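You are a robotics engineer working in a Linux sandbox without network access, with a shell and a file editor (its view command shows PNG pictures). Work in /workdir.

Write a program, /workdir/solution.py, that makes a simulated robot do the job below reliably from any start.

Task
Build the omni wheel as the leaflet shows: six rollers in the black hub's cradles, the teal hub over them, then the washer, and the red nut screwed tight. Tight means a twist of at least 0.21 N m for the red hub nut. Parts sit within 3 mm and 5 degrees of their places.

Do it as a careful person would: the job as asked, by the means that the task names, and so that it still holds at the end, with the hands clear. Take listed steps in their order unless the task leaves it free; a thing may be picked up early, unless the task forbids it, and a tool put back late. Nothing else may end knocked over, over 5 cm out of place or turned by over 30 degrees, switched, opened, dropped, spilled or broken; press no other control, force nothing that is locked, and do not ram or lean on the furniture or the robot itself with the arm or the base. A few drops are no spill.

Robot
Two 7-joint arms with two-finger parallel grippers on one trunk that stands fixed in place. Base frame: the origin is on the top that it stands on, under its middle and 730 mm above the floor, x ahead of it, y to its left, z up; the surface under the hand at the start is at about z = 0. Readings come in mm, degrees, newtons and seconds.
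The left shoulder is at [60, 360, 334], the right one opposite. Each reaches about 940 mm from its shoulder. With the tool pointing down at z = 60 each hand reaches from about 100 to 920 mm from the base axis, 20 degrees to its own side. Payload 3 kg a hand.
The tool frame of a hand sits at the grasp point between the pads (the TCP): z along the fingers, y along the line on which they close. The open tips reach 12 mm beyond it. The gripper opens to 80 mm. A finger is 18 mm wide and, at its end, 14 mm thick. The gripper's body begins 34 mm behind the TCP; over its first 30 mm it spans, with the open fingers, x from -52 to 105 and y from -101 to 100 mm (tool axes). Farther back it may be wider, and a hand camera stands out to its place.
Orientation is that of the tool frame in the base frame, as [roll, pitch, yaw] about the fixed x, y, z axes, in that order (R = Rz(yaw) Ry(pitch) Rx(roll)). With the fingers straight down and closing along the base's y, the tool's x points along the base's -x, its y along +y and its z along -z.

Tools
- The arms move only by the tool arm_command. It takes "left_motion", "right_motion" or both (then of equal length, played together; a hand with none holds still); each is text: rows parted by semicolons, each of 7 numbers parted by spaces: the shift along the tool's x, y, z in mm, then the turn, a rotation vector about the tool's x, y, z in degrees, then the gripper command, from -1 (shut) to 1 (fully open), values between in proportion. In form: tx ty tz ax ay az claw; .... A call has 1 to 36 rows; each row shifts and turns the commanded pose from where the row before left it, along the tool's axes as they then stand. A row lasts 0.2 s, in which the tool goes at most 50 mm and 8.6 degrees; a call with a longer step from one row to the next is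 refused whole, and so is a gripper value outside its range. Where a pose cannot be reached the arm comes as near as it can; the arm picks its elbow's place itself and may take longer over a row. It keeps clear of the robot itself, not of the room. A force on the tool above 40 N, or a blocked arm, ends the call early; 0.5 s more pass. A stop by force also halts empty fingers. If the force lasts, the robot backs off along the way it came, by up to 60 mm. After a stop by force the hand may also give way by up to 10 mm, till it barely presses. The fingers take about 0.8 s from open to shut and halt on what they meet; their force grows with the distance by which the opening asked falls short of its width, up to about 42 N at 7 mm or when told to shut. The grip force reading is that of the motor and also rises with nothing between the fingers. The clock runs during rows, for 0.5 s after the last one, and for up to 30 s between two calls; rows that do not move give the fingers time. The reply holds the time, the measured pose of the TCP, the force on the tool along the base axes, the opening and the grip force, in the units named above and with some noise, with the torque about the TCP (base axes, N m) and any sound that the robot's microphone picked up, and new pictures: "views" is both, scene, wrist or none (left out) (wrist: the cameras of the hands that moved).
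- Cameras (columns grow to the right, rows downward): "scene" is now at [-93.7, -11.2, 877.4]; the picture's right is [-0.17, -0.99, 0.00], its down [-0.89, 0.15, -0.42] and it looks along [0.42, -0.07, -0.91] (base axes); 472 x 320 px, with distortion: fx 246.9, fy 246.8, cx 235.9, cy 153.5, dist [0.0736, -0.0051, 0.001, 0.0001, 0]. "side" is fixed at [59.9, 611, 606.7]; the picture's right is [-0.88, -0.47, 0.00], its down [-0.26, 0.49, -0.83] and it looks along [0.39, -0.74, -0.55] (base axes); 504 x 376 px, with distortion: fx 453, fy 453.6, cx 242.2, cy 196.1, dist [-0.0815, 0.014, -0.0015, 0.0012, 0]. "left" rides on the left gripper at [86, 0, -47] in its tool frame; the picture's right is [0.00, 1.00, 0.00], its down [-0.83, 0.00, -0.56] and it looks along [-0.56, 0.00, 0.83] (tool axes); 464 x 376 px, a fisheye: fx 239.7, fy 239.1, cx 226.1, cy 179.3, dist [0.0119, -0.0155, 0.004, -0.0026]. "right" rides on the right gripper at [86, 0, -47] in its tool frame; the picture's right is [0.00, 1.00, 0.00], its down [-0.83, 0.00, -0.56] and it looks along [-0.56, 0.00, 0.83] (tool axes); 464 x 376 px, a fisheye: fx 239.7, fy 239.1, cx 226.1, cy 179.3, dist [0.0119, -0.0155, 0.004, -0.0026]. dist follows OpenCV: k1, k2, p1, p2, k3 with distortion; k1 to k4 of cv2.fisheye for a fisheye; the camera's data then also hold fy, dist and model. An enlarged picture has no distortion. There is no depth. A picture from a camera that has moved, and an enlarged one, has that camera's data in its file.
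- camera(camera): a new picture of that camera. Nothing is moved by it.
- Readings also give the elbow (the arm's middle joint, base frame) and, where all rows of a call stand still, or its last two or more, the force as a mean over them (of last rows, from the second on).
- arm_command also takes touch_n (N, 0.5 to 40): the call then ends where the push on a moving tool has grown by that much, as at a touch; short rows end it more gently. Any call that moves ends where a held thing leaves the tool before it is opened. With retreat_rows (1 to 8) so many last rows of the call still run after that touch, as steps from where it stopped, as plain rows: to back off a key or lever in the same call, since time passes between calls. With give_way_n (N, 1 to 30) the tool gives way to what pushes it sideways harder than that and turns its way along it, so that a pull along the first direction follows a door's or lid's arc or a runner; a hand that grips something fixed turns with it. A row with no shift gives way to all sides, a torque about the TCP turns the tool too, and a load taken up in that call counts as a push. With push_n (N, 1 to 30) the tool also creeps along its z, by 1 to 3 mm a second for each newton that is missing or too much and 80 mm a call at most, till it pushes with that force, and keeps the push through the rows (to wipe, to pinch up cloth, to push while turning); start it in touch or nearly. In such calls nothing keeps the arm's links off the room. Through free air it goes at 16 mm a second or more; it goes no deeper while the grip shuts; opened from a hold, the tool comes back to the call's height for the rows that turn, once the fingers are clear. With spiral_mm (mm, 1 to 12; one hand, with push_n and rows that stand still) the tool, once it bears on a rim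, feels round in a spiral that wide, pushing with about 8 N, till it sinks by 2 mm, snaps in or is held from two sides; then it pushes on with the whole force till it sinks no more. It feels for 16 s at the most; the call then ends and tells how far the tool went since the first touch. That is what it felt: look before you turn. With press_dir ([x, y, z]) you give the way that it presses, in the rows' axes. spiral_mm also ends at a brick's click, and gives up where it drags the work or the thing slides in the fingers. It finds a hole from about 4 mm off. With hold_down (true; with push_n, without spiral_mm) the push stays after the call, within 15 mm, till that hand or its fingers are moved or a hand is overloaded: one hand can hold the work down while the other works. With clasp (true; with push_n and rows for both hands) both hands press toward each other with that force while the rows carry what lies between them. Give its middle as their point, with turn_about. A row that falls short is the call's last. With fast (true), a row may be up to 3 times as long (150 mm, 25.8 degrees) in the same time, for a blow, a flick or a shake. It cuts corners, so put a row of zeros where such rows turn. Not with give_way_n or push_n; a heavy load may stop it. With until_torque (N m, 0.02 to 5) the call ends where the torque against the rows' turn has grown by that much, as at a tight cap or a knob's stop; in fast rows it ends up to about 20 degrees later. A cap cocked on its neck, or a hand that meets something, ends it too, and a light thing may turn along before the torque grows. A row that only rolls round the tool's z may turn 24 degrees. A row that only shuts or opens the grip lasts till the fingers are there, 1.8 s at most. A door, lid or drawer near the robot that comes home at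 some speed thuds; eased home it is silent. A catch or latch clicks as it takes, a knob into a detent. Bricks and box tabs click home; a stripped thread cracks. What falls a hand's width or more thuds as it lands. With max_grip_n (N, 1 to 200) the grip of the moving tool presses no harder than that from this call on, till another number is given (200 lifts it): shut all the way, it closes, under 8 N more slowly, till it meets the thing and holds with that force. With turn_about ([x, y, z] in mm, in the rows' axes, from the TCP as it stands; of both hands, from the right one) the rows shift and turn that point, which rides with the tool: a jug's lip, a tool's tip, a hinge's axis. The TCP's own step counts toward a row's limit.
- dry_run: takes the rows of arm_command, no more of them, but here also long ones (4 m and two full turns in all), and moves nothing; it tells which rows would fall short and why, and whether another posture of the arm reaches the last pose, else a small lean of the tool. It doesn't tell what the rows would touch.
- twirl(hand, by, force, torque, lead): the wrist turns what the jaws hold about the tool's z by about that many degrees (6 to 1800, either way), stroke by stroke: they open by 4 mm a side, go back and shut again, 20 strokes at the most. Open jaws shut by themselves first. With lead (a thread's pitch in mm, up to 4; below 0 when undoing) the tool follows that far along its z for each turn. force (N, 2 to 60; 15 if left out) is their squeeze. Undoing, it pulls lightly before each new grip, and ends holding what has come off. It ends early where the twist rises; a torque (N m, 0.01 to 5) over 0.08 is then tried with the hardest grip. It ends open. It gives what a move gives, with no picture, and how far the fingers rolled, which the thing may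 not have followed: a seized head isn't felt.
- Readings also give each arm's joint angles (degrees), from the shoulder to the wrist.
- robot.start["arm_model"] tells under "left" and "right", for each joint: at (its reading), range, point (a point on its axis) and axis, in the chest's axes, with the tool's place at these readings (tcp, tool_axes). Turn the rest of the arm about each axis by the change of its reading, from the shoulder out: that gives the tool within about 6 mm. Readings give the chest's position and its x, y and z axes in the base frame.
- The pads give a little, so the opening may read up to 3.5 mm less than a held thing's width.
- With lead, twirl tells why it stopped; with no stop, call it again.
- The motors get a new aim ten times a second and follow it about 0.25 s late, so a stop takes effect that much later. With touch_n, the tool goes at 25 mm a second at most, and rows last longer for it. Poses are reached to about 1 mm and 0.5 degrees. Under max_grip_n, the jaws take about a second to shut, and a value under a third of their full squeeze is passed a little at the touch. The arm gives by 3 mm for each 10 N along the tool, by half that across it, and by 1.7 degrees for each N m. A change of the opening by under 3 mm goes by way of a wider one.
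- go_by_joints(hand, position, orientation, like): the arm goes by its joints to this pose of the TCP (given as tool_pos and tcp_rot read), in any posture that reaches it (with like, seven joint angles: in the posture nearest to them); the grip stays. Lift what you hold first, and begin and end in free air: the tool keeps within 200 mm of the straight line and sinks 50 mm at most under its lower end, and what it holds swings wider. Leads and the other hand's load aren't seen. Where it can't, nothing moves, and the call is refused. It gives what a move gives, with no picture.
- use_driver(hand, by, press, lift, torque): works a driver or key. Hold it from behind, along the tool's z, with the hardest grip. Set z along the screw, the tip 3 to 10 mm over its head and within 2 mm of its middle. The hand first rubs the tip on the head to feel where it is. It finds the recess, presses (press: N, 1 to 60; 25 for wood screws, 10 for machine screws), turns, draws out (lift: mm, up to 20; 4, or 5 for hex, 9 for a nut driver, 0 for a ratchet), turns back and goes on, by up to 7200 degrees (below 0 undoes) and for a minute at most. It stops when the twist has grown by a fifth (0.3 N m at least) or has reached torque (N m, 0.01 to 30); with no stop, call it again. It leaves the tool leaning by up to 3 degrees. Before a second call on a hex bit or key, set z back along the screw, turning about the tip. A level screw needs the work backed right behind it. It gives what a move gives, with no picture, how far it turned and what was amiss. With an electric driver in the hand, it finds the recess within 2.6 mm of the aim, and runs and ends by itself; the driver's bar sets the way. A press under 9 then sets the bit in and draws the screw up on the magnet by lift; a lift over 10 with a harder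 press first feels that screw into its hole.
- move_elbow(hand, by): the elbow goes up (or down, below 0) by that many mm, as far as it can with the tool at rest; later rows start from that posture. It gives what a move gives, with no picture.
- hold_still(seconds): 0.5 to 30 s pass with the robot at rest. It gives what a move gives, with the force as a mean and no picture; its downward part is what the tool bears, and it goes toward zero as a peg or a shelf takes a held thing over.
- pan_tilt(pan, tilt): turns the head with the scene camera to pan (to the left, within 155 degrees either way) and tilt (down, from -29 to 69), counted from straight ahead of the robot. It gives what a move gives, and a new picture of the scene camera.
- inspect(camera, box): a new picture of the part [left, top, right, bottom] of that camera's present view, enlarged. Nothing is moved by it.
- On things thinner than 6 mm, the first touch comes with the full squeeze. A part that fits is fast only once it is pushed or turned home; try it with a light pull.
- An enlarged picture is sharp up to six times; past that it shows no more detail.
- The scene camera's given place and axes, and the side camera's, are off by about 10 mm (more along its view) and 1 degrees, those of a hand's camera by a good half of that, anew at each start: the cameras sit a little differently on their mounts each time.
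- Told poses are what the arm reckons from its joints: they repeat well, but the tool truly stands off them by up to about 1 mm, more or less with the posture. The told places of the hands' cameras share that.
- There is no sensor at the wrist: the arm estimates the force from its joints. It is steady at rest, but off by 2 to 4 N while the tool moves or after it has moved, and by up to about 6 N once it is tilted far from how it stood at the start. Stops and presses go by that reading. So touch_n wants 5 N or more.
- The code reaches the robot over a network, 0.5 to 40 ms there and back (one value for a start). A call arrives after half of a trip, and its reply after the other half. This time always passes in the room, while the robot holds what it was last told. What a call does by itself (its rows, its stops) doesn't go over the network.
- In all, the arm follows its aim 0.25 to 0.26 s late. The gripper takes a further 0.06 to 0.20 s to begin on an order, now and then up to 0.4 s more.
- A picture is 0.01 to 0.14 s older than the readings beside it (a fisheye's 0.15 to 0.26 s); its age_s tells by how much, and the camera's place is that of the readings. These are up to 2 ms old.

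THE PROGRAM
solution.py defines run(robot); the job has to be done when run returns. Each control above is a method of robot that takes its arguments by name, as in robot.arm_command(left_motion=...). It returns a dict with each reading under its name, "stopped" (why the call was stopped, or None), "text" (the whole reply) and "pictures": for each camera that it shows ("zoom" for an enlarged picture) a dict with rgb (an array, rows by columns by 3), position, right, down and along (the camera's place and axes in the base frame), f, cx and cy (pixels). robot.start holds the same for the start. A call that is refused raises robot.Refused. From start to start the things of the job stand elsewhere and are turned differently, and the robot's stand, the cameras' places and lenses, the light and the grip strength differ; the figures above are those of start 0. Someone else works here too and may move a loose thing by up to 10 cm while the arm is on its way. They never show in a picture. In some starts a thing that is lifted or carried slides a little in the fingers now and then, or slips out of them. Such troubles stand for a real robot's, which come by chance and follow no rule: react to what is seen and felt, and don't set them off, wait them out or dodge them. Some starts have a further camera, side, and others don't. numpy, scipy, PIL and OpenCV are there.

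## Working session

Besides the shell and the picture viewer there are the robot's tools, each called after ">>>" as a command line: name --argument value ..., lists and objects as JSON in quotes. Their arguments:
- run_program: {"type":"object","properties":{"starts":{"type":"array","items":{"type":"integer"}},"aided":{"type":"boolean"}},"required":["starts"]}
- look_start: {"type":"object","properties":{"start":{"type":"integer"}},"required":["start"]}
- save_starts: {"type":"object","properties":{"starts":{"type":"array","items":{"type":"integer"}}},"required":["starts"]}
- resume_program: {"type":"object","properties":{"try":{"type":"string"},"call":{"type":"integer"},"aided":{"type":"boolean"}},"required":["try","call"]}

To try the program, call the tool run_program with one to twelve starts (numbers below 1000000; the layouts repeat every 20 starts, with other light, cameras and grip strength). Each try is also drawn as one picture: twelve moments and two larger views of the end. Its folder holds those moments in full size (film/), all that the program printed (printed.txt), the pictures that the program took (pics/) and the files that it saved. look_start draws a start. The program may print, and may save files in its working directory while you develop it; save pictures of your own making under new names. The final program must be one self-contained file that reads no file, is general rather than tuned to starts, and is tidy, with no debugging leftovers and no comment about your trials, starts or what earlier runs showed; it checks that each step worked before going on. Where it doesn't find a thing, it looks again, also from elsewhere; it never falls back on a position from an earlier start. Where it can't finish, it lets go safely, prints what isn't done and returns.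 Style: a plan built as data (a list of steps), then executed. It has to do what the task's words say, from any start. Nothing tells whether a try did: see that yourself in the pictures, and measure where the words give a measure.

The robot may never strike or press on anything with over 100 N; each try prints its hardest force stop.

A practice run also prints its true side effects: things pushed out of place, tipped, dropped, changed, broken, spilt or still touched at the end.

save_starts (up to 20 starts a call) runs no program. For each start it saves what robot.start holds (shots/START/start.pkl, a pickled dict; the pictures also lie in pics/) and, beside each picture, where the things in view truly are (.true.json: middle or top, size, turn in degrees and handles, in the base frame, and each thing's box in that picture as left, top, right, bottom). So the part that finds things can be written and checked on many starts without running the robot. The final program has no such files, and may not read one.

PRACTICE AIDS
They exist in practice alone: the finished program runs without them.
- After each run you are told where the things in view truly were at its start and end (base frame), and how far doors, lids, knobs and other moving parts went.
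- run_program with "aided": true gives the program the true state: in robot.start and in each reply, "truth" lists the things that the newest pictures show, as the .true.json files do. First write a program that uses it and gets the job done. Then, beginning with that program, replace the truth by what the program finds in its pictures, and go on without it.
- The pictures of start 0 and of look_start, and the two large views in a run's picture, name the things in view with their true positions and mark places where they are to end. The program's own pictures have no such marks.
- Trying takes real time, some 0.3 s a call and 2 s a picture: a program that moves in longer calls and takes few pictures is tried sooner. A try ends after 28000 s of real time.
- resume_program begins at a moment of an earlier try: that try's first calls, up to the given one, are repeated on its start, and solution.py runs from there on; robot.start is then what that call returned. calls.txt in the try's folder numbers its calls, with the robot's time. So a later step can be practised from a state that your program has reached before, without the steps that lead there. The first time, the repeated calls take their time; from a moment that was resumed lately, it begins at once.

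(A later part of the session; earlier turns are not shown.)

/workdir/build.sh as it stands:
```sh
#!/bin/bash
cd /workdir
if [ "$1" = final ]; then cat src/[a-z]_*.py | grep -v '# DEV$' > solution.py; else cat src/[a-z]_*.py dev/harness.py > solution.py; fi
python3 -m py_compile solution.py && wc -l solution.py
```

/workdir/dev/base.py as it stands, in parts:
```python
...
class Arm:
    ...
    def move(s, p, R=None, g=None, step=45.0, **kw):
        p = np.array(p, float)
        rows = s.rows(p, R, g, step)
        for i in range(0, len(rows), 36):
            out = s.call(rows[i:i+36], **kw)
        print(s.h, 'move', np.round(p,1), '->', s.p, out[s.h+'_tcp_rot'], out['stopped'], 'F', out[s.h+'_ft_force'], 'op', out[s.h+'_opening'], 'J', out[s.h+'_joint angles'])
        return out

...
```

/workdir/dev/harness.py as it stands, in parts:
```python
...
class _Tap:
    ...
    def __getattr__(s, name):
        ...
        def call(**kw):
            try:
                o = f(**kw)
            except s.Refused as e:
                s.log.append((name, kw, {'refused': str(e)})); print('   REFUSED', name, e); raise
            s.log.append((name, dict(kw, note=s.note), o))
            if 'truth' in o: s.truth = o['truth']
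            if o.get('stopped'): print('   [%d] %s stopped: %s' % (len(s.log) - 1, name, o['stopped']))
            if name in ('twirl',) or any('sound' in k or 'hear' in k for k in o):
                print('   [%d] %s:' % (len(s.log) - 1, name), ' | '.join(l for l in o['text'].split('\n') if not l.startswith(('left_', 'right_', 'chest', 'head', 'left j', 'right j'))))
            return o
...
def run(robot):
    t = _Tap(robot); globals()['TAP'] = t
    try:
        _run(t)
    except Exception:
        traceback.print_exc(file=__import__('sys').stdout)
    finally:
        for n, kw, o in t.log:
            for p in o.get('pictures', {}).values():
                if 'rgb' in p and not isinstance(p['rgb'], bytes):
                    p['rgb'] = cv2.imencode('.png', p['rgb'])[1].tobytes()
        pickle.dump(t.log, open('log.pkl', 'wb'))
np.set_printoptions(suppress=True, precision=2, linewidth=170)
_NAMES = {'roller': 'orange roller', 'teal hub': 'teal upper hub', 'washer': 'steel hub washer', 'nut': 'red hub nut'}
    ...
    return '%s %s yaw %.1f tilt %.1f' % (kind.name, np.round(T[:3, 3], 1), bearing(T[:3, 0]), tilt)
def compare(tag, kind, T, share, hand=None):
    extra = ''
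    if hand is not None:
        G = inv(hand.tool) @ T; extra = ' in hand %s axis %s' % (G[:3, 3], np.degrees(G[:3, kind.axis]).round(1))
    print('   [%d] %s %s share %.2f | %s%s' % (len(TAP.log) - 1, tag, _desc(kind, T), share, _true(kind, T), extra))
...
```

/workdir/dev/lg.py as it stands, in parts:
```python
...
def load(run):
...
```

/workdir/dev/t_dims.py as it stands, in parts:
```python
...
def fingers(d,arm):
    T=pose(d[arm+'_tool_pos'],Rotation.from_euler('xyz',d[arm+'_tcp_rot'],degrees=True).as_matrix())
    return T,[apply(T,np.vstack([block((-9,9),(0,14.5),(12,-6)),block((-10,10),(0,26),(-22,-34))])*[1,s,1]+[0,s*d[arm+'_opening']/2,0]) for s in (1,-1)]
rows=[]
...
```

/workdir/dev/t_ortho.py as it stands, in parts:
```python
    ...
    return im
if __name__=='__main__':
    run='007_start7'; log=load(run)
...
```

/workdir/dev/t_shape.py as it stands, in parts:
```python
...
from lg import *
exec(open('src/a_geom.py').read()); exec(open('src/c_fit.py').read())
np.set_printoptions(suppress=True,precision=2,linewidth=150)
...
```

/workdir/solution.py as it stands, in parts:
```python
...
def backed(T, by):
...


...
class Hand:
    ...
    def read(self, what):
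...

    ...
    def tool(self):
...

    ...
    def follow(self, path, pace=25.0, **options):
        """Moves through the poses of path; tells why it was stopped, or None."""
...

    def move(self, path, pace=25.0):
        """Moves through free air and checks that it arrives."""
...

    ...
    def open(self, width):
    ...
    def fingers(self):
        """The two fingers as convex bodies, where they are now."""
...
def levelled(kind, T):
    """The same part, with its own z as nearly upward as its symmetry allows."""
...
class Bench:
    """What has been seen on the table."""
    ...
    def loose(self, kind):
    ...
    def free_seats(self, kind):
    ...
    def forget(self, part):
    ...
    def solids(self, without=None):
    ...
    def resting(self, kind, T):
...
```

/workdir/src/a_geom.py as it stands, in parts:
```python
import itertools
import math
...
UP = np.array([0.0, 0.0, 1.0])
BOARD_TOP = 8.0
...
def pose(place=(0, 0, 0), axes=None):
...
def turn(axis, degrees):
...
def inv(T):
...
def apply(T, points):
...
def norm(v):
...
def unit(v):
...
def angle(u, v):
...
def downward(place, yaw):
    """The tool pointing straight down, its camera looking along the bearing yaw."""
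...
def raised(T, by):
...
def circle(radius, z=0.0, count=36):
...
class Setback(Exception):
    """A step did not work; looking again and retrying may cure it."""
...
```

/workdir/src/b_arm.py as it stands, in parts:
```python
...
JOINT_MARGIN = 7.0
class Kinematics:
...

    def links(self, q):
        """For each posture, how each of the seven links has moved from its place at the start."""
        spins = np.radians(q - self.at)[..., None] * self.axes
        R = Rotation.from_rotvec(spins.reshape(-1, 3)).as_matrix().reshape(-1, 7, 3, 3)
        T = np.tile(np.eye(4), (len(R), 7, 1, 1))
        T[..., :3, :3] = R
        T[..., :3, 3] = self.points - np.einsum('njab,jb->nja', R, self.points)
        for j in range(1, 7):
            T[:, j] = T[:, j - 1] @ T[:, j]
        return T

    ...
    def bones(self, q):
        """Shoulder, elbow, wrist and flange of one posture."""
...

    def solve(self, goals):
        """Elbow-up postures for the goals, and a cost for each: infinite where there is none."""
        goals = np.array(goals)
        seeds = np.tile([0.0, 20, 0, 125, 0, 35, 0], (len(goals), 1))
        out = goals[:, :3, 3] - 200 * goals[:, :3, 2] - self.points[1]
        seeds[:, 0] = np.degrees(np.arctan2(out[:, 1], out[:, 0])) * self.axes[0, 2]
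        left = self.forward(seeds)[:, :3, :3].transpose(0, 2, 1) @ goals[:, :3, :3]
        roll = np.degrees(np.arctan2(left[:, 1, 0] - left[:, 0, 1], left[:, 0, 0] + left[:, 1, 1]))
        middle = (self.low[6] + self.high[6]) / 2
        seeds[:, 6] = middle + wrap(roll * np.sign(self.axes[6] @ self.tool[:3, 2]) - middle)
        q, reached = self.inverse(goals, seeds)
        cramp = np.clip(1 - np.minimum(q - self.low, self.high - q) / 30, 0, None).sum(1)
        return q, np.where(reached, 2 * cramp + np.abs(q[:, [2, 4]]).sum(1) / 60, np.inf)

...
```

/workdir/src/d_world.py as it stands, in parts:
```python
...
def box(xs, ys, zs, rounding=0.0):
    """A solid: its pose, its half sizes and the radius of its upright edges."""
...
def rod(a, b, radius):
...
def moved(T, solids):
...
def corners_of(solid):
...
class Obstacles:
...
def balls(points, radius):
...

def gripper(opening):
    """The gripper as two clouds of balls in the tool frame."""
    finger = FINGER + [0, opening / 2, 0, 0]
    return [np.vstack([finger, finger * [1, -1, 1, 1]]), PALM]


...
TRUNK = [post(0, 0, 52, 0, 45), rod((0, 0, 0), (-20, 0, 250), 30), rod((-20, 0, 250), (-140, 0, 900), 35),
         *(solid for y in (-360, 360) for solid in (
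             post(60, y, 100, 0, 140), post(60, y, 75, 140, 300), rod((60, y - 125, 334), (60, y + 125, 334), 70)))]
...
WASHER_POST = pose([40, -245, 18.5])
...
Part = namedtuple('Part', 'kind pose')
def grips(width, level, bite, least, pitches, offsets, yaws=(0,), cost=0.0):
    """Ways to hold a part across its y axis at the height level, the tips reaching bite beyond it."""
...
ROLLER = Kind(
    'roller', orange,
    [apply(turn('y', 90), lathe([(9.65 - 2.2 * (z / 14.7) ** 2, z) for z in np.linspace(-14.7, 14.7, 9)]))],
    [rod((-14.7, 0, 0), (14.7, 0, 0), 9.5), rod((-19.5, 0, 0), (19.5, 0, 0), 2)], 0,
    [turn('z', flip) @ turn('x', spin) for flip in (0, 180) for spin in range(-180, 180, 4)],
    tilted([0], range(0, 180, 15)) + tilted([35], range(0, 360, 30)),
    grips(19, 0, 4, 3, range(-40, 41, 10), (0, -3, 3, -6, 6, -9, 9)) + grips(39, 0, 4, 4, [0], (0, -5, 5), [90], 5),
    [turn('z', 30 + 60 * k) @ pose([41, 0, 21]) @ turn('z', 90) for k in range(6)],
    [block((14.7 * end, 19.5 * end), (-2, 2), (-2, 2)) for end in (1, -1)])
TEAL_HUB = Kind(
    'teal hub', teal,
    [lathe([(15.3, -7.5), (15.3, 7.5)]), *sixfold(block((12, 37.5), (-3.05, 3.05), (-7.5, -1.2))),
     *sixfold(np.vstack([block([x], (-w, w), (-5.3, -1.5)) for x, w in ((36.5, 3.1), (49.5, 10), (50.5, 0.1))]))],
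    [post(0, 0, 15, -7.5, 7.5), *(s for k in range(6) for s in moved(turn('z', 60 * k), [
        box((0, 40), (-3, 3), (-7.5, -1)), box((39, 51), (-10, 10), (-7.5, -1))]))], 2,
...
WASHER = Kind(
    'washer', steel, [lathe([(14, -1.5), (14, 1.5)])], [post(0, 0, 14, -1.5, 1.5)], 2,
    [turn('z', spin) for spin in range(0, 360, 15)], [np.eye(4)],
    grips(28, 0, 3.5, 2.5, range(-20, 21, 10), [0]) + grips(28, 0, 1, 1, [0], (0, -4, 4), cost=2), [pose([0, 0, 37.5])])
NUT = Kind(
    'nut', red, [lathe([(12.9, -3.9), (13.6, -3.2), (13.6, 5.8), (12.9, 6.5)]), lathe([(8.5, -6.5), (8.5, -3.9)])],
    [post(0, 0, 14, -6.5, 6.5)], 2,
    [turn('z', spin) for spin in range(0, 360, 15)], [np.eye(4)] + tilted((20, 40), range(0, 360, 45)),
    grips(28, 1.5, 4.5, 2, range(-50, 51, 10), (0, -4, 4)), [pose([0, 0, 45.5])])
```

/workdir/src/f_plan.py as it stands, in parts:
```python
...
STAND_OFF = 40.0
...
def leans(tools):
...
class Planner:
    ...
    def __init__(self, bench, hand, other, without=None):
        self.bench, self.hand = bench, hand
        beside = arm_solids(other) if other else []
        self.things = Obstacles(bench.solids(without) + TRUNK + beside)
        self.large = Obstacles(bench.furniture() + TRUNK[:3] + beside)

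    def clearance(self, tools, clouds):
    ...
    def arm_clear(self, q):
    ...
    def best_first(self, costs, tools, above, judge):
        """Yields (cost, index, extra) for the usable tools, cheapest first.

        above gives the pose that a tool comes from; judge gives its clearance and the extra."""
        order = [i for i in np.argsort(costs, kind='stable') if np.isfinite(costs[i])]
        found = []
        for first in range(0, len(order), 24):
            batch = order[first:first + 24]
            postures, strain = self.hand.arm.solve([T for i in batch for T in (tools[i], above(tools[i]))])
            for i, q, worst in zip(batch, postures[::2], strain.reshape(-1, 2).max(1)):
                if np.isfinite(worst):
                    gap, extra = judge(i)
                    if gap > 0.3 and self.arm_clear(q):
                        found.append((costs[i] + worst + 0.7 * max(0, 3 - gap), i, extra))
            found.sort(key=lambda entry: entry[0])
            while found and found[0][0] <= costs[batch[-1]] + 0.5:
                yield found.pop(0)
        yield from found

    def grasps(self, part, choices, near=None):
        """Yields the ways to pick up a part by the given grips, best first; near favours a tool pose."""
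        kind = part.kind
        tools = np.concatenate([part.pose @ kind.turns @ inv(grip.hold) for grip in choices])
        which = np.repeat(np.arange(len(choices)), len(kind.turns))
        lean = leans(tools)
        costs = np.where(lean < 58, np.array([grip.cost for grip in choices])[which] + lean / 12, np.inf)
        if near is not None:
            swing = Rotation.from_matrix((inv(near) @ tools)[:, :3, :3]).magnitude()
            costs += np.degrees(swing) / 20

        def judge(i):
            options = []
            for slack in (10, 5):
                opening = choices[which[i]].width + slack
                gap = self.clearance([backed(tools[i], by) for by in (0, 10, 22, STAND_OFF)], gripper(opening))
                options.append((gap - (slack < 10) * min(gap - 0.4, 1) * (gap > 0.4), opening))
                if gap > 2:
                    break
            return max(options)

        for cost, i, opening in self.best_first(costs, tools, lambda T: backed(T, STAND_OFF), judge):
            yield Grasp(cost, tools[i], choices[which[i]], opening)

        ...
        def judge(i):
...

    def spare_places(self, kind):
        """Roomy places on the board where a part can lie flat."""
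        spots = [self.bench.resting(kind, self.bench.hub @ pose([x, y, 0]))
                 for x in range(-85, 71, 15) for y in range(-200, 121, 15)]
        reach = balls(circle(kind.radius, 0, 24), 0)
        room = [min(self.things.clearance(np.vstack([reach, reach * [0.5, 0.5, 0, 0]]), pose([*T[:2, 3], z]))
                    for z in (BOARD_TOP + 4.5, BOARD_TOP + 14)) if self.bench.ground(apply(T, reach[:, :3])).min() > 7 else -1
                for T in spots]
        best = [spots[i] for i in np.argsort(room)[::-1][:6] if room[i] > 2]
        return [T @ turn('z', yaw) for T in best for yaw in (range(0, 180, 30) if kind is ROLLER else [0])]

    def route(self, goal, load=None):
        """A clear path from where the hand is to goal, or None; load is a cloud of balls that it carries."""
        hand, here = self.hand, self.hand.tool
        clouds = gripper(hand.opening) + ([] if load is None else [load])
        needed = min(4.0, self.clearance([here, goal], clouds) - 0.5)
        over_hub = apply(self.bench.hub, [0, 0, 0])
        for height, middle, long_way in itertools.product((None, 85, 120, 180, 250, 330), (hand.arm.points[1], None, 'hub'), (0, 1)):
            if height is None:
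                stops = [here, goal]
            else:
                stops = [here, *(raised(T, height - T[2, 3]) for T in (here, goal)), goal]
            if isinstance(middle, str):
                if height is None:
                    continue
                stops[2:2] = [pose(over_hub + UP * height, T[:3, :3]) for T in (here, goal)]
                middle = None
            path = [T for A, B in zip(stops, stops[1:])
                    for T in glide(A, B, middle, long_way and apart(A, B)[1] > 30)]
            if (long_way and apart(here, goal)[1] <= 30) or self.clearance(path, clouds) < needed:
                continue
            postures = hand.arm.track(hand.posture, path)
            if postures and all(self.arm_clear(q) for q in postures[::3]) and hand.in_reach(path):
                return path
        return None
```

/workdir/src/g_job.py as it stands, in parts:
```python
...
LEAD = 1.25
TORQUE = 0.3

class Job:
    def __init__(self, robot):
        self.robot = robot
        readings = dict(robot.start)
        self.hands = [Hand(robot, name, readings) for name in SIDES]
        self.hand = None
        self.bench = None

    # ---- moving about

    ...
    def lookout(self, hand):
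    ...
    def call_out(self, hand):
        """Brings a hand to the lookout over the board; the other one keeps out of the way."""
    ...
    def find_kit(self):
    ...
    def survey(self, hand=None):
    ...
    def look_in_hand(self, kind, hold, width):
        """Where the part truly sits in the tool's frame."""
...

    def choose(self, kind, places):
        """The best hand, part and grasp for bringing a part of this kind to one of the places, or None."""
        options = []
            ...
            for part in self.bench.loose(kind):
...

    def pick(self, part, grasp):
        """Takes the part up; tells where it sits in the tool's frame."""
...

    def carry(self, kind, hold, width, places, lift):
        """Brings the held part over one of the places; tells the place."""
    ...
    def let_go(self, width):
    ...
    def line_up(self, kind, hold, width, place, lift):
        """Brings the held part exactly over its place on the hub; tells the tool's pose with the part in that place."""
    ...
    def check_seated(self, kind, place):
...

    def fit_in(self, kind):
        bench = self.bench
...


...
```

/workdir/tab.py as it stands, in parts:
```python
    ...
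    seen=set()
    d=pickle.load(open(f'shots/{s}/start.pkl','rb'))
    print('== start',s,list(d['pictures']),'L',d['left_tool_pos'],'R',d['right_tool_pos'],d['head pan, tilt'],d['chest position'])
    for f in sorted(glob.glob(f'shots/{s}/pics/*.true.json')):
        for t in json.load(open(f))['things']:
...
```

View /workdir/pics/m1.png

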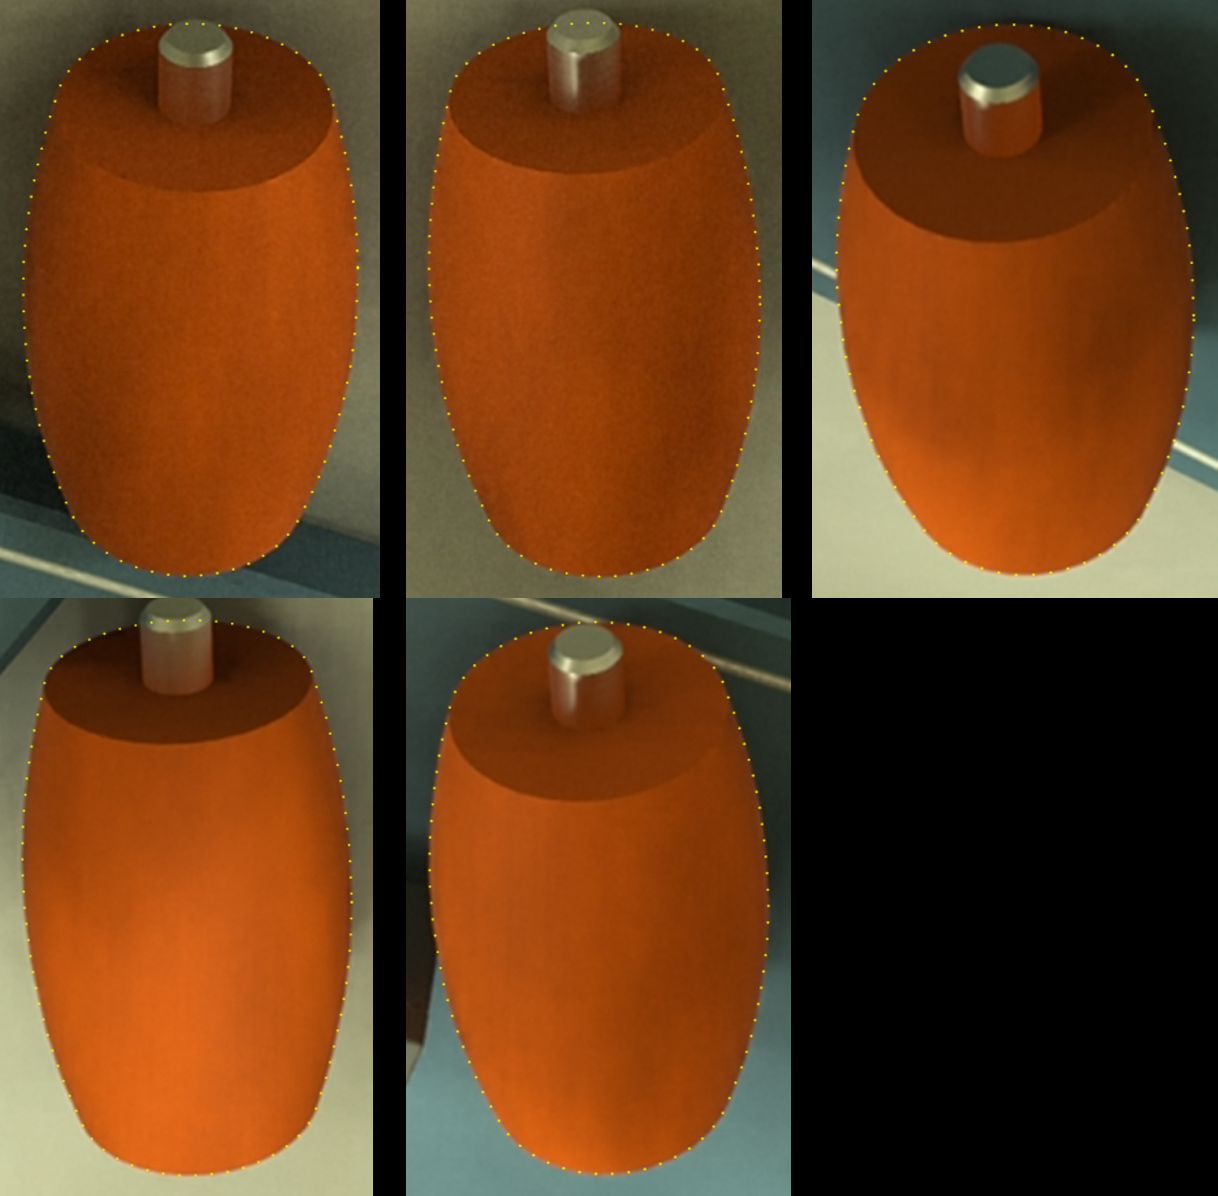

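```bash
cd /workdir; cat > dev/rep.py <<'E'
def rep(f,a,b):
    f='/workdir/src/'+f; s=open(f).read(); assert s.count(a)==1,(f,s.count(a),a); open(f,'w').write(s.replace(a,b))
def between(f,a,b,new):
    f='/workdir/src/'+f; s=open(f).read(); i=s.index(a); j=s.index(b,i) if b else len(s); open(f,'w').write(s[:i]+new+s[j:])
E
python3 - <<'E'
import sys; sys.path.insert(0,'dev')
from rep import *
rep('d_world.py',"(9.65 - 2.2 * (z / 14.7) ** 2, z) for z in np.linspace(-14.7, 14.7, 9)","(9.98 - 2.2 * (z / 15) ** 2, z) for z in np.linspace(-15, 15, 11)")
rep('d_world.py',"[rod((-14.7, 0, 0), (14.7, 0, 0), 9.5), rod","[rod((-15, 0, 0), (15, 0, 0), 9), rod((-8, 0, 0), (8, 0, 0), 10), rod")
rep('d_world.py',"grips(19, 0, 4, 3,","grips(20, 0, 4, 3,")
rep('d_world.py',"pose([41, 0, 21])","pose([42, 0, 20])")
rep('d_world.py',"(14.7 * end, 19.5 * end)","(15 * end, 19.5 * end)")
rep('b_arm.py','''    def solve(self, goals):''','''    def may_reach(self, goals):
        """A quick test that rules out the goals whose wrist would be too near to the shoulder or too far."""
        along = goals[:, :3, 2]
        inward = self.points[1] - goals[:, :3, 3] + 207 * along
        span = norm(inward - 88 * unit(inward - along * (inward * along).sum(1, keepdims=True)))
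        return (span > self.spans[0] - 5) & (span < self.spans[1] + 15)

    def solve(self, goals):''')
rep('b_arm.py','''
    def links(self, q):''','''        bent = [self.bones(np.r_[0, 0, 0, elbow, 0, 0, 0]) for elbow in (self.high[3] - JOINT_MARGIN, 30)]
        self.spans = [norm(bones[2] - bones[0]) for bones in bent]

    def links(self, q):''')
between('f_plan.py','        order = [i for i in np.argsort','    def grasps','''        order = np.argsort(costs, kind='stable')
        order = order[np.isfinite(costs[order]) & self.hand.arm.may_reach(tools[order])]
        found = []
        for first in range(0, len(order), 24):
            batch = order[first:first + 24]
            clear = [(i, gap, extra) for i in batch for gap, extra in [judge(i)] if gap > 0.3]
            if clear:
                postures, strain = self.hand.arm.solve([T for i, _, _ in clear for T in (tools[i], above(tools[i]))])
                found += [(costs[i] + worst + 0.7 * max(0, 3 - gap), i, extra)
                          for (i, gap, extra), q, worst in zip(clear, postures[::2], strain.reshape(-1, 2).max(1))
                          if np.isfinite(worst) and self.arm_clear(q)]
            found.sort(key=lambda entry: entry[0])
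            while found and found[0][0] <= costs[batch[-1]] + 1:
                yield found.pop(0)
        yield from found

''')
between('f_plan.py','        def judge(i):\n            options','        for cost, i, opening','''        def judge(i):
            way = [backed(tools[i], by) for by in (0, 10, 22, STAND_OFF)]
            width = choices[which[i]].width
            snug = self.clearance(way, gripper(width + 5))
            roomy = self.clearance(way, gripper(width + 10)) if snug > 0.3 else snug
            return (roomy, width + 10) if roomy > min(snug - 0.5, 2) else (min(snug, 2), width + 5)

''')
between('f_plan.py','    def spare_places','    def route','''    def spare_places(self, kind, hands):
        """Roomy places on the board where a part can lie flat, if possible within the reach of both hands."""
        spots = np.array([self.bench.hub @ pose([x, y, BOARD_TOP]) for x in range(-80, 51, 13) for y in range(-220, 131, 14)])
        disc = balls(np.vstack([circle(r, 0, 24) for r in np.linspace(3, kind.radius + 8 * (kind is not TEAL_HUB), 5)]), 0)
        raised_things = Obstacles([solid for solid in self.solids if corners_of(solid)[:, 2].max() > BOARD_TOP + 1])
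        room = np.array([raised_things.clearance(disc, raised(T, 4)) for T in spots])
        shared = np.all([hand.arm.may_reach(np.array([downward(T[:3, 3] + UP * 80, 0) for T in spots])) for hand in hands], 0)
        best = [i for i in np.argsort(-room - 20 * shared, kind='stable') if room[i] > 3][:4]
        return [self.bench.resting(kind, spots[i] @ turn('z', yaw))
                for i in best for yaw in (range(0, 180, 30) if kind is ROLLER else [0])]

''')
rep('f_plan.py',"        self.things = Obstacles(bench.solids(without) + TRUNK + beside)","        self.solids = bench.solids(without)\n        self.things = Obstacles(self.solids + TRUNK + beside)")
rep('d_world.py',"def gripper(opening):","@functools.lru_cache(maxsize=64)\ndef gripper(opening):")
rep('a_geom.py',"import itertools","import functools\nimport itertools")
between('g_job.py','    def choose','    def pick','''    def choose(self, kind, direct):
        """The best hand, part and grasp for taking a part to a free seat, or else to a spare place; None if there is none."""
        options = []
        choices = [grip for grip in kind.grips if not direct or fit_to_seat(kind, grip.hold)]
        for hand in sorted(self.hands, key=lambda h: h is not self.hand):
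            for part in self.bench.loose(kind):
                planner, drops = self.planner(hand, part), {}
                places = self.bench.free_seats(kind) if direct else planner.spare_places(kind, self.hands)
                for grasp in itertools.islice(planner.grasps(part, choices), 60 if places else 0):
                    grip = grasp.grip
                    if id(grip) not in drops:
                        drops[id(grip)] = next(planner.drops(kind, grip.hold, grip.width, places), None)
                    if drops[id(grip)]:
                        options.append((grasp.cost + drops[id(grip)].cost + 2 * (hand is not self.hand), hand, part, grasp))
                        break
                if options and options[-1][0] < 5:
                    return options[-1][1:]
        return min(options, key=lambda option: option[0])[1:] if options else None

''')
rep('g_job.py','''class Job:''','''def fit_to_seat(kind, hold):
    """Whether a part held like this can go straight into its seat."""
    if kind is ROLLER:
        return abs(hold[1, 0]) < 0.3 and abs(hold[0, 3]) < 7.5
    if kind is NUT:
        return angle(hold[:3, 2], -UP) < 6 and abs(hold[0, 3]) < 3
    return hold[2, 2] < 0


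class Job:''')
between('g_job.py','    def fit_in',None,'''    def lay_aside(self, kind, hold, width):
        hand = self.hand
        place = self.carry(kind, hold, width, self.planner().spare_places(kind, self.hands), 35)
        if place is None:
            raise Setback(f'no place to lay the {kind.name} down')
        hold = self.look_in_hand(kind, hold, width)
        goal = raised(place, 0.5) @ inv(hold)
        hand.move([raised(goal, 12)], 10)
        hand.follow([goal], 3, touch_n=6)
        self.let_go(width)
        self.bench.parts.append(Part(kind, place))

    def fit_in(self, kind):
        bench = self.bench
        self.survey()
        if kind is WASHER and not bench.loose(kind):
            bench.parts.append(Part(WASHER, bench.hub @ WASHER_POST))
        choice = self.choose(kind, True) or self.choose(kind, False)
        if choice is None:
            raise Setback('no way')
        hand, part, grasp = choice
        print('plan', hand.name, kind.name, part.pose[:3, 3], 'cost', round(grasp.cost, 1), 'lean', leans(grasp.tool[None]), 'grip', round(grasp.grip.cost, 1), grasp.opening)  # DEV
        if hand is not self.hand:
            self.call_out(hand)
        width = grasp.grip.width
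        hold = self.pick(part, grasp)
        lift = 35 if kind is TEAL_HUB else 25
        place = self.carry(kind, hold, width, bench.free_seats(kind), lift + 5) if fit_to_seat(kind, hold) else None
        if place is None:
            return self.lay_aside(kind, hold, width)
        on_hub = inv(bench.hub) @ place
        goal, hold = self.line_up(kind, hold, width, place, lift - 10 * (kind is ROLLER))
        stopped = hand.follow([raised(goal, -3)], 2, touch_n=7)
        print('   lowered', hand.tool[:3, 3] - goal[:3, 3], hand.read('ft_force'), 'lean', leans(goal[None]), hand.posture)  # DEV
        self.look_in_hand(kind, hold, width)  # DEV
        if kind is NUT:
            reply = hand.order('twirl', hand=hand.name, by=1800, force=15, torque=TORQUE, lead=LEAD)
            reply = hand.order('twirl', hand=hand.name, by=1800, force=15, torque=TORQUE, lead=LEAD)
        self.let_go(width)
        self.check_seated(kind, bench.hub @ on_hub)


def run(robot):
    job = Job(robot)
    job.find_kit()
    for kind in [ROLLER, TEAL_HUB, WASHER, NUT]:
        for _ in range(9):
            if job.bench.free_seats(kind):
                job.fit_in(kind)
    job.survey()
''')
s=open('dev/harness.py').read()
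s=s.replace("def compare(tag, kind, T, share, hand=None):\n","_FITS = []\ndef compare(tag, kind, T, share, hand=None):\n    i = max(k for k, e in enumerate(TAP.log) if e[2].get('pictures')); h = JOB.hand\n    _FITS.append(dict(i=i, tag=tag, kind=kind.name, T=T, share=share, mount=h.mount, tool=h.tool, fingers=h.fingers(), hub=JOB.bench.hub.copy(), truth=[t for t in (TAP.truth or []) if t['name'] == _NAMES[kind.name]]))\n")
s=s.replace("        pickle.dump(t.log,","        pickle.dump(_FITS, open('fits.pkl', 'wb'))\n        pickle.dump(t.log,")
s=s.replace("print('   [%d] %s stopped: %s' % (len(s.log) - 1, name, o['stopped']))","print('   [%d] %s stopped: %s' % (len(s.log) - 1, name, o['stopped'].split('; the commanded')[0].replace('the force on the tool changed by as much as was asked', 'touch')))")
open('dev/harness.py','w').write(s)
rep('g_job.py',"        self.bench = None\n","        self.bench = None\n        globals()['JOB'] = self  # DEV\n")
E
./build.sh
cat > dev/t_plan.py <<'E'
import sys,time,json,glob,types; sys.path.insert(0,'dev'); sys.path.insert(0,'.')
import pickle
import solution as S
from solution import *
def layout(s):
    th={}
    for f in glob.glob(f'shots/{s}/pics/*.true.json'):
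        for t in json.load(open(f))['things']: th[t['name'],tuple(t['centre'])]=t
    return list(th.values())
class Fake:
    def __init__(s,st): s.start=st
    def dry_run(s,**k): return {'text':'ok'}
def put(job,h,T):
    q=h.arm.solve([T])[0][0]; r=h.readings
    r[h.name+'_tool_pos']=T[:3,3].copy(); r[h.name+'_tcp_rot']=Rotation.from_matrix(T[:3,:3]).as_euler('xyz',degrees=True); r[h.name+'_joint angles']=q
def setup(s):
    job=Job(Fake(pickle.load(open(f'shots/{s}/start.pkl','rb')))); th=layout(s)
    w=[t for t in th if 'washer' in t['name']][0]['centre']; hub=pose([w[0]-40,w[1]+245,0]); b=job.bench=Bench(hub)
    l=[t for t in th if 'leaflet' in t['name']][0]; b.leaflet=pose(l['centre'][:2]+[0])@turn('z',l['yaw']+90)@pose([-96.5,0,0])
    b.bulky=moved(hub,[box((130,390),(-610,-230),(0,95))])
    for t in th:
        c=np.array(t['centre'],float)
        if 'roller' in t['name']:
            T=pose(c)@turn('z',t['yaw'])
            if 11<c[2]<17: T=max((T@turn('y',a) for a in(37,-37)),key=lambda X:b.gap(ROLLER,X))
            b.parts.append(Part(ROLLER,T))
        if 'teal' in t['name'] or 'nut' in t['name']:
            k=TEAL_HUB if 'teal' in t['name'] else NUT
            T=max((pose(c)@turn('z',h)@turn('y',t['tilt'])@turn('z',t['yaw']+30-h) for h in range(0,360,10)),key=lambda X:b.gap(k,X))
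            b.parts.append(Part(k,T))
    b.parts.append(Part(WASHER,hub@WASHER_POST))
    return job
def parkall(job):
    for h in job.hands: put(job,h,downward([400,360*h.side,520],-90*h.side))
def go(s):
    job=setup(s); b=job.bench; parkall(job); job.hand=job.hands[0]; out=[]; t0=time.time()
    for kind in (ROLLER,TEAL_HUB,WASHER,NUT):
        for _ in range(12):
            if not b.free_seats(kind): break
            parkall(job); put(job,job.hand,job.lookout(job.hand)); t=time.time()
            c=job.choose(kind,True); d=bool(c); c=c or job.choose(kind,False)
            if not c: out.append(f'!!NO {kind.name} {[p.pose[:3,3] for p in b.loose(kind)]}'); break
            h,part,g=c; job.hand=h; parkall(job); put(job,h,job.lookout(h)); h.readings[h.name+'_opening']=g.opening
            r1=job.planner().route(backed(g.tool,STAND_OFF)); b.forget(part); put(job,h,backed(g.tool,STAND_OFF)); h.readings[h.name+'_opening']=g.grip.width
            P=job.planner(); load=balls(apply(g.grip.hold,kind.balls[:,:3]),1.0); r2=None
            for drop in itertools.islice(P.drops(kind,g.grip.hold,g.grip.width,b.free_seats(kind) if d else P.spare_places(kind,job.hands),h.tool),6):
                r2=P.route(raised(drop.tool,35),load)
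                if r2: break
            b.parts.append(Part(kind,levelled(kind,drop.place)))
            put(job,h,backed(drop.tool,STAND_OFF)); r3=job.planner().route(job.lookout(h))
            out.append(f"{h.name[0]}:{kind.name[:2]}{'' if d else '*'} c{g.cost:.0f} L{leans(g.tool[None])[0]:.0f}/{leans(drop.tool[None])[0]:.0f}"+('E' if g.grip.width==39 else '')+''.join(' !!R%d'%k for k,r in enumerate((r1,r2,r3)) if not r))
    print(s,f'{time.time()-t0:.0f}s',' | '.join(out),flush=True)
if __name__=='__main__':
    for s in map(int,sys.argv[1:]): go(s)
E
export OMP_NUM_THREADS=1 OPENBLAS_NUM_THREADS=1; (python3 dev/t_plan.py 0 1 2 3 4 5 6 7 8 9 > /tmp/pa.txt 2>&1 &  python3 dev/t_plan.py 10 11 12 13 14 15 16 17 18 19 > /tmp/pb.txt 2>&1; wait); cat /tmp/pa.txt /tmp/pb.txt
```

```text
1489 solution.py
0 21s l:ro c0 L0/8 | r:ro c0 L0/8 | r:ro c0 L0/8 | r:ro* c5 L0/0E | r:ro c1 L0/8 | r:ro* c5 L0/0E | r:ro c1 L0/8 | r:ro* c6 L0/0E | r:ro c1 L0/8 | l:te c0 L0/0 | l:wa c0 L0/0 | l:nu* c4 L20/20 | l:nu c0 L0/0
1 7s l:ro c3 L4/8 | l:ro c4 L8/8 | l:ro c2 L8/8 | l:ro c2 L0/8 | r:ro c1 L0/8 | r:ro c10 L32/31 | l:te c1 L5/0 | l:wa c0 L0/0 | l:nu c1 L0/0
2 5s l:ro c3 L8/8 | l:ro c1 L0/8 | l:ro c0 L0/8 | r:ro c3 L12/8 | r:ro c4 L27/13 | l:ro c11 L32/30 | r:te c1 L6/0 | r:wa c1 L0/0 | r:nu* c5 L20/20 | r:nu c1 L0/0
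3 7s l:ro c1 L0/8 | l:ro c0 L0/8 | l:ro c0 L0/8 | l:ro c1 L0/8 | r:ro c0 L0/8 | r:ro* c5 L0/0E | r:ro c1 L0/8 | l:te c0 L4/0 | l:wa c0 L0/0 | l:nu c0 L0/0
4 6s l:ro c3 L8/8 | l:ro c0 L0/8 | r:ro c1 L0/8 | r:ro c0 L0/8 | r:ro c2 L8/8 | r:ro c7 L20/21 | l:te c1 L7/0 | l:wa c0 L0/0 | l:nu c1 L0/0
5 5s l:ro c0 L0/8 | l:ro c2 L4/8 | r:ro c2 L8/8 | r:ro c0 L0/8 | r:ro c1 L0/8 | l:ro c4 L17/21 | l:te c0 L4/0 | l:wa c0 L0/0 | l:nu* c6 L20/20 | l:nu c0 L0/0
6 7s l:ro c1 L4/8 | l:ro c2 L8/8 | l:ro c2 L8/8 | l:ro c1 L0/8 | l:ro c6 L8/4 | l:ro* c6 L0/0 | l:ro c0 L0/4 | l:te c1 L6/0 | l:wa c0 L0/0 | l:nu c0 L0/0
7 15s l:ro c3 L11/13 | l:ro c1 L0/8 | l:ro c4 L4/12 !!R1 | r:ro c0 L4/8 | r:ro* c5 L0/0E | r:ro c0 L0/8 | r:ro* c9 L12/0E | r:ro c0 L0/8 | r:te c3 L10/10 | r:wa c1 L0/0 | l:nu* c3 L10/10 | l:nu c0 L0/0
8 8s l:ro c2 L0/8 | r:ro c2 L8/8 | r:ro c2 L0/8 | r:ro c0 L0/8 | r:ro c6 L20/21 | l:ro c12 L41/40 | l:te c0 L4/0 | l:wa c0 L0/0 | l:nu c0 L0/0
9 12s r:ro c0 L0/8 | r:ro c0 L0/8 | r:ro c4 L12/8 | r:ro c6 L11/13 | !!NO roller [array([123., 253.,  18.]), array([195., 204.,  18.])] | r:te c1 L4/0 | l:wa c2 L10/10 | l:nu* c0 L0/0 | r:nu c1 L0/0
10 7s l:ro c1 L0/8 | r:ro c2 L8/8 | r:ro c4 L13/13 | r:ro c3 L11/13 | r:ro c2 L8/8 | r:ro* c6 L0/0E | r:ro c0 L0/8 | r:te c2 L6/0 | r:wa c3 L10/10 | l:nu c0 L0/0
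11 4s l:ro c3 L12/8 | l:ro c0 L0/8 | l:ro c1 L0/8 | l:ro c3 L8/8 | r:ro c0 L0/8 | r:ro c4 L8/8 | r:te c1 L0/0 | l:wa c0 L0/0 | l:nu c0 L0/0
12 10s l:ro c1 L0/8 | l:ro c3 L11/13 | l:ro c1 L0/8 | l:ro c2 L0/8 | r:ro c0 L0/8 | r:ro* c7 L20/20 | r:ro c1 L0/8 | l:te c0 L0/0 | l:wa c0 L0/0 | l:nu* c12 L40/40 !!R1 | l:nu c0 L0/0
13 8s l:ro c0 L0/8 | l:ro c2 L0/8 | r:ro c0 L0/8 | r:ro c2 L0/8 | r:ro c1 L0/8 | l:ro* c9 L16/0E | l:ro c1 L0/8 | l:te c2 L5/10 | l:wa c0 L0/0 | l:nu* c8 L30/30 | l:nu c1 L0/0
14 15s l:ro c1 L0/8 | l:ro c4 L12/8 | r:ro c4 L12/8 | r:ro c9 L23/20 | r:ro* c3 L0/0 | r:ro c0 L0/8 | r:ro* c5 L0/0E | r:ro c0 L0/8 | r:te c1 L4/0 | r:wa c1 L0/0 | r:nu c0 L0/0
15 11s l:ro c0 L0/8 | r:ro c2 L8/8 | r:ro c3 L12/8 | r:ro c3 L8/8 | r:ro* c9 L24/0E | r:ro c1 L0/8 | !!NO roller [array([433.,  85.,  10.])] | l:te c0 L0/0 | l:wa c0 L0/0 | l:nu c0 L0/0
16 22s l:ro c1 L0/8 | l:ro c0 L0/8 | r:ro c0 L0/8 | r:ro c2 L0/4 | r:ro c3 L12/8 | r:ro* c3 L0/0 | r:ro* c1 L0/0 | r:ro* c1 L0/0 | r:ro* c1 L0/0 | r:ro* c1 L0/0 | r:ro* c1 L0/0 | r:ro* c1 L0/0 | r:te c2 L6/0 | l:wa c0 L0/0 | l:nu c0 L0/0
17 4s l:ro c4 L11/13 | l:ro c1 L0/8 | l:ro c1 L0/8 | r:ro c0 L0/8 | r:ro c0 L0/8 | r:ro c6 L13/13 | r:te c1 L0/0 | r:wa c1 L0/0 | r:nu c0 L0/0
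18 12s l:ro c3 L11/13 | l:ro c0 L0/8 | l:ro c3 L11/13 | r:ro c3 L12/8 | r:ro* c5 L0/0E | r:ro c1 L0/8 | !!NO roller [array([437., 233.,  10.])] | l:te c0 L5/0 | l:wa c0 L0/0 | r:nu c4 L16/0
19 11s l:ro c2 L0/8 | r:ro c3 L12/8 | r:ro c3 L13/13 | r:ro c4 L0/8 | r:ro c5 L20/21 | r:ro* c5 L4/0E | r:ro c1 L0/8 | l:te c0 L0/0 | l:wa c0 L0/0 | l:nu c0 L0/0
```

>>> run_program --starts '[19]' --aided true

```text
start 19: the program ran to its end; ended at 58 s after 42 calls; force stops 0; side effects: none; picture: runs/012_start19/film.png
truly, at the start (base frame, mm): orange roller middle [459.0, 30.0, 10.0], turned 108.0 degrees; orange roller middle [203.0, 221.0, 10.0], turned -51.0 degrees; orange roller middle [240.0, 305.0, 18.0], turned -139.0 degrees; orange roller middle [200.0, -34.0, 10.0], turned 25.0 degrees; orange roller middle [469.0, 320.0, 10.0], turned -156.0 degrees; orange roller middle [403.0, 239.0, 18.0], turned -157.0 degrees; teal upper hub middle [238.0, -136.0, 16.0], turned 161.0 degrees; steel hub washer middle [368.0, -165.0, 19.0], turned -90.0 degrees; red hub nut middle [411.0, -62.0, 15.0], turned -116.0 degrees; leaflet middle [587.0, 64.0, 133.0], turned -89.0 degrees; orange club t-shirt middle [586.0, -350.0, 39.0], its own corners (two of the hem, then the upper outer ends) [[667.0, -354.0, 6.0], [591.0, -372.0, 5.0], [570.0, -251.0, 5.0], [647.0, -423.0, 7.0]], the middle of its top edge [494.0, -297.0, 6.0], 17% lying open; gray shirt tote middle [595.0, -340.0, 43.0], turned 90.0 degrees; black lower hub middle [328.0, 80.0, 31.0], turned -90.0 degrees; omni wheel kit board middle [320.0, 80.0, 12.0], turned -90.0 degrees
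truly, at the end (base frame, mm): orange roller middle [459.0, 30.0, 10.0], turned 108.0 degrees; orange roller middle [203.0, 221.0, 10.0], turned -51.0 degrees; orange roller middle [240.0, 305.0, 18.0], turned -139.0 degrees; orange roller middle [200.0, -34.0, 10.0], turned 25.0 degrees; orange roller middle [469.0, 320.0, 10.0], turned -156.0 degrees; orange roller middle [403.0, 239.0, 18.0], turned -157.0 degrees; teal upper hub middle [238.0, -136.0, 16.0], turned 161.0 degrees; steel hub washer middle [368.0, -165.0, 19.0], turned -90.0 degrees; red hub nut middle [411.0, -62.0, 15.0], turned -116.0 degrees; black lower hub middle [328.0, 80.0, 31.0], turned -90.0 degrees; omni wheel kit board middle [320.0, 80.0, 12.0], turned -90.0 degrees; leaflet middle [587.0, 64.0, 133.0], turned -89.0 degrees
left mount [-1.41 -2.58  0.81] [ 0.21 -0.19 -0.57] hub [328.53  79.7    8.  ] 0.6070929596207242 yaw -0.15429814780295
leaflet [590.04  63.35   0.  ] 1.0020865009001567 bulky [(array([ 581.5, -343. ,   47.5]), array([127.5, 190. ,  47.5]))]
   seen teal hub [ 237.3 -136.6   15.8] yaw 11.3 tilt 0.4 | err [-0.7 -0.6 -0.2] true yaw 161.0 tilt 0 z [8.0, 23.0]
   seen nut [410.4 -62.6  16.9] yaw 110.3 tilt 19.0 | err [-0.6 -0.6  1.9] true yaw -116.0 tilt 0 z [8.0, 21.0]
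   seen roller [403.3 238.1  18. ] yaw 22.3 tilt 4.6 | err [ 0.3 -0.9  0. ] true yaw -157.0 tilt 4 z [7.0, 29.0]
   seen roller [468.6 318.5  10.4] yaw 22.1 tilt 8.1 | err [-0.4 -1.5  0.4] true yaw -156.0 tilt 4 z [-1.0, 21.0]
   seen roller [458.2  29.1  10.1] yaw 108.2 tilt -4.1 | err [-0.8 -0.9  0.1] true yaw 108.0 tilt 4 z [-1.0, 21.0]
   seen roller [202.4 220.8  10.1] yaw 128.9 tilt 3.1 | err [-0.6 -0.2  0.1] true yaw -51.0 tilt 90 z [-1.0, 21.0]
   seen roller [240.2 304.8  18. ] yaw 40.3 tilt -3.3 | err [ 0.2 -0.2  0. ] true yaw -139.0 tilt 4 z [7.0, 29.0]
   seen roller [199.2 -34.2  10.1] yaw 25.2 tilt -3.4 | err [-0.8 -0.2  0.1] true yaw 25.0 tilt 4 z [-1.0, 21.0]
[38] survey t=46 cpu=7: 8 parts, 0 seated
plan left roller [468.64 318.46  10.36] cost 3.6 lean [9.01] grip 1.0 30
   [42] close roller [470.6 319.8  10. ] yaw 24.0 tilt 3.8 share 1.00 | err [ 1.6 -0.2 -0. ] true yaw -156.0 tilt 4 z [-1.0, 21.0]
Traceback (most recent call last):
  File "solution.py", line 1455, in run
    _run(t)
    ~~~~^^^
  File "solution.py", line 1428, in run
    job.fit_in(kind)
    ~~~~~~~~~~^^^^^^
  File "solution.py", line 1405, in fit_in
    hold = self.pick(part, grasp)
  File "solution.py", line 1320, in pick
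    raise Setback(f'the {part.kind.name} cannot be taken this way')
<run_path>.Setback: the roller cannot be taken this way
```

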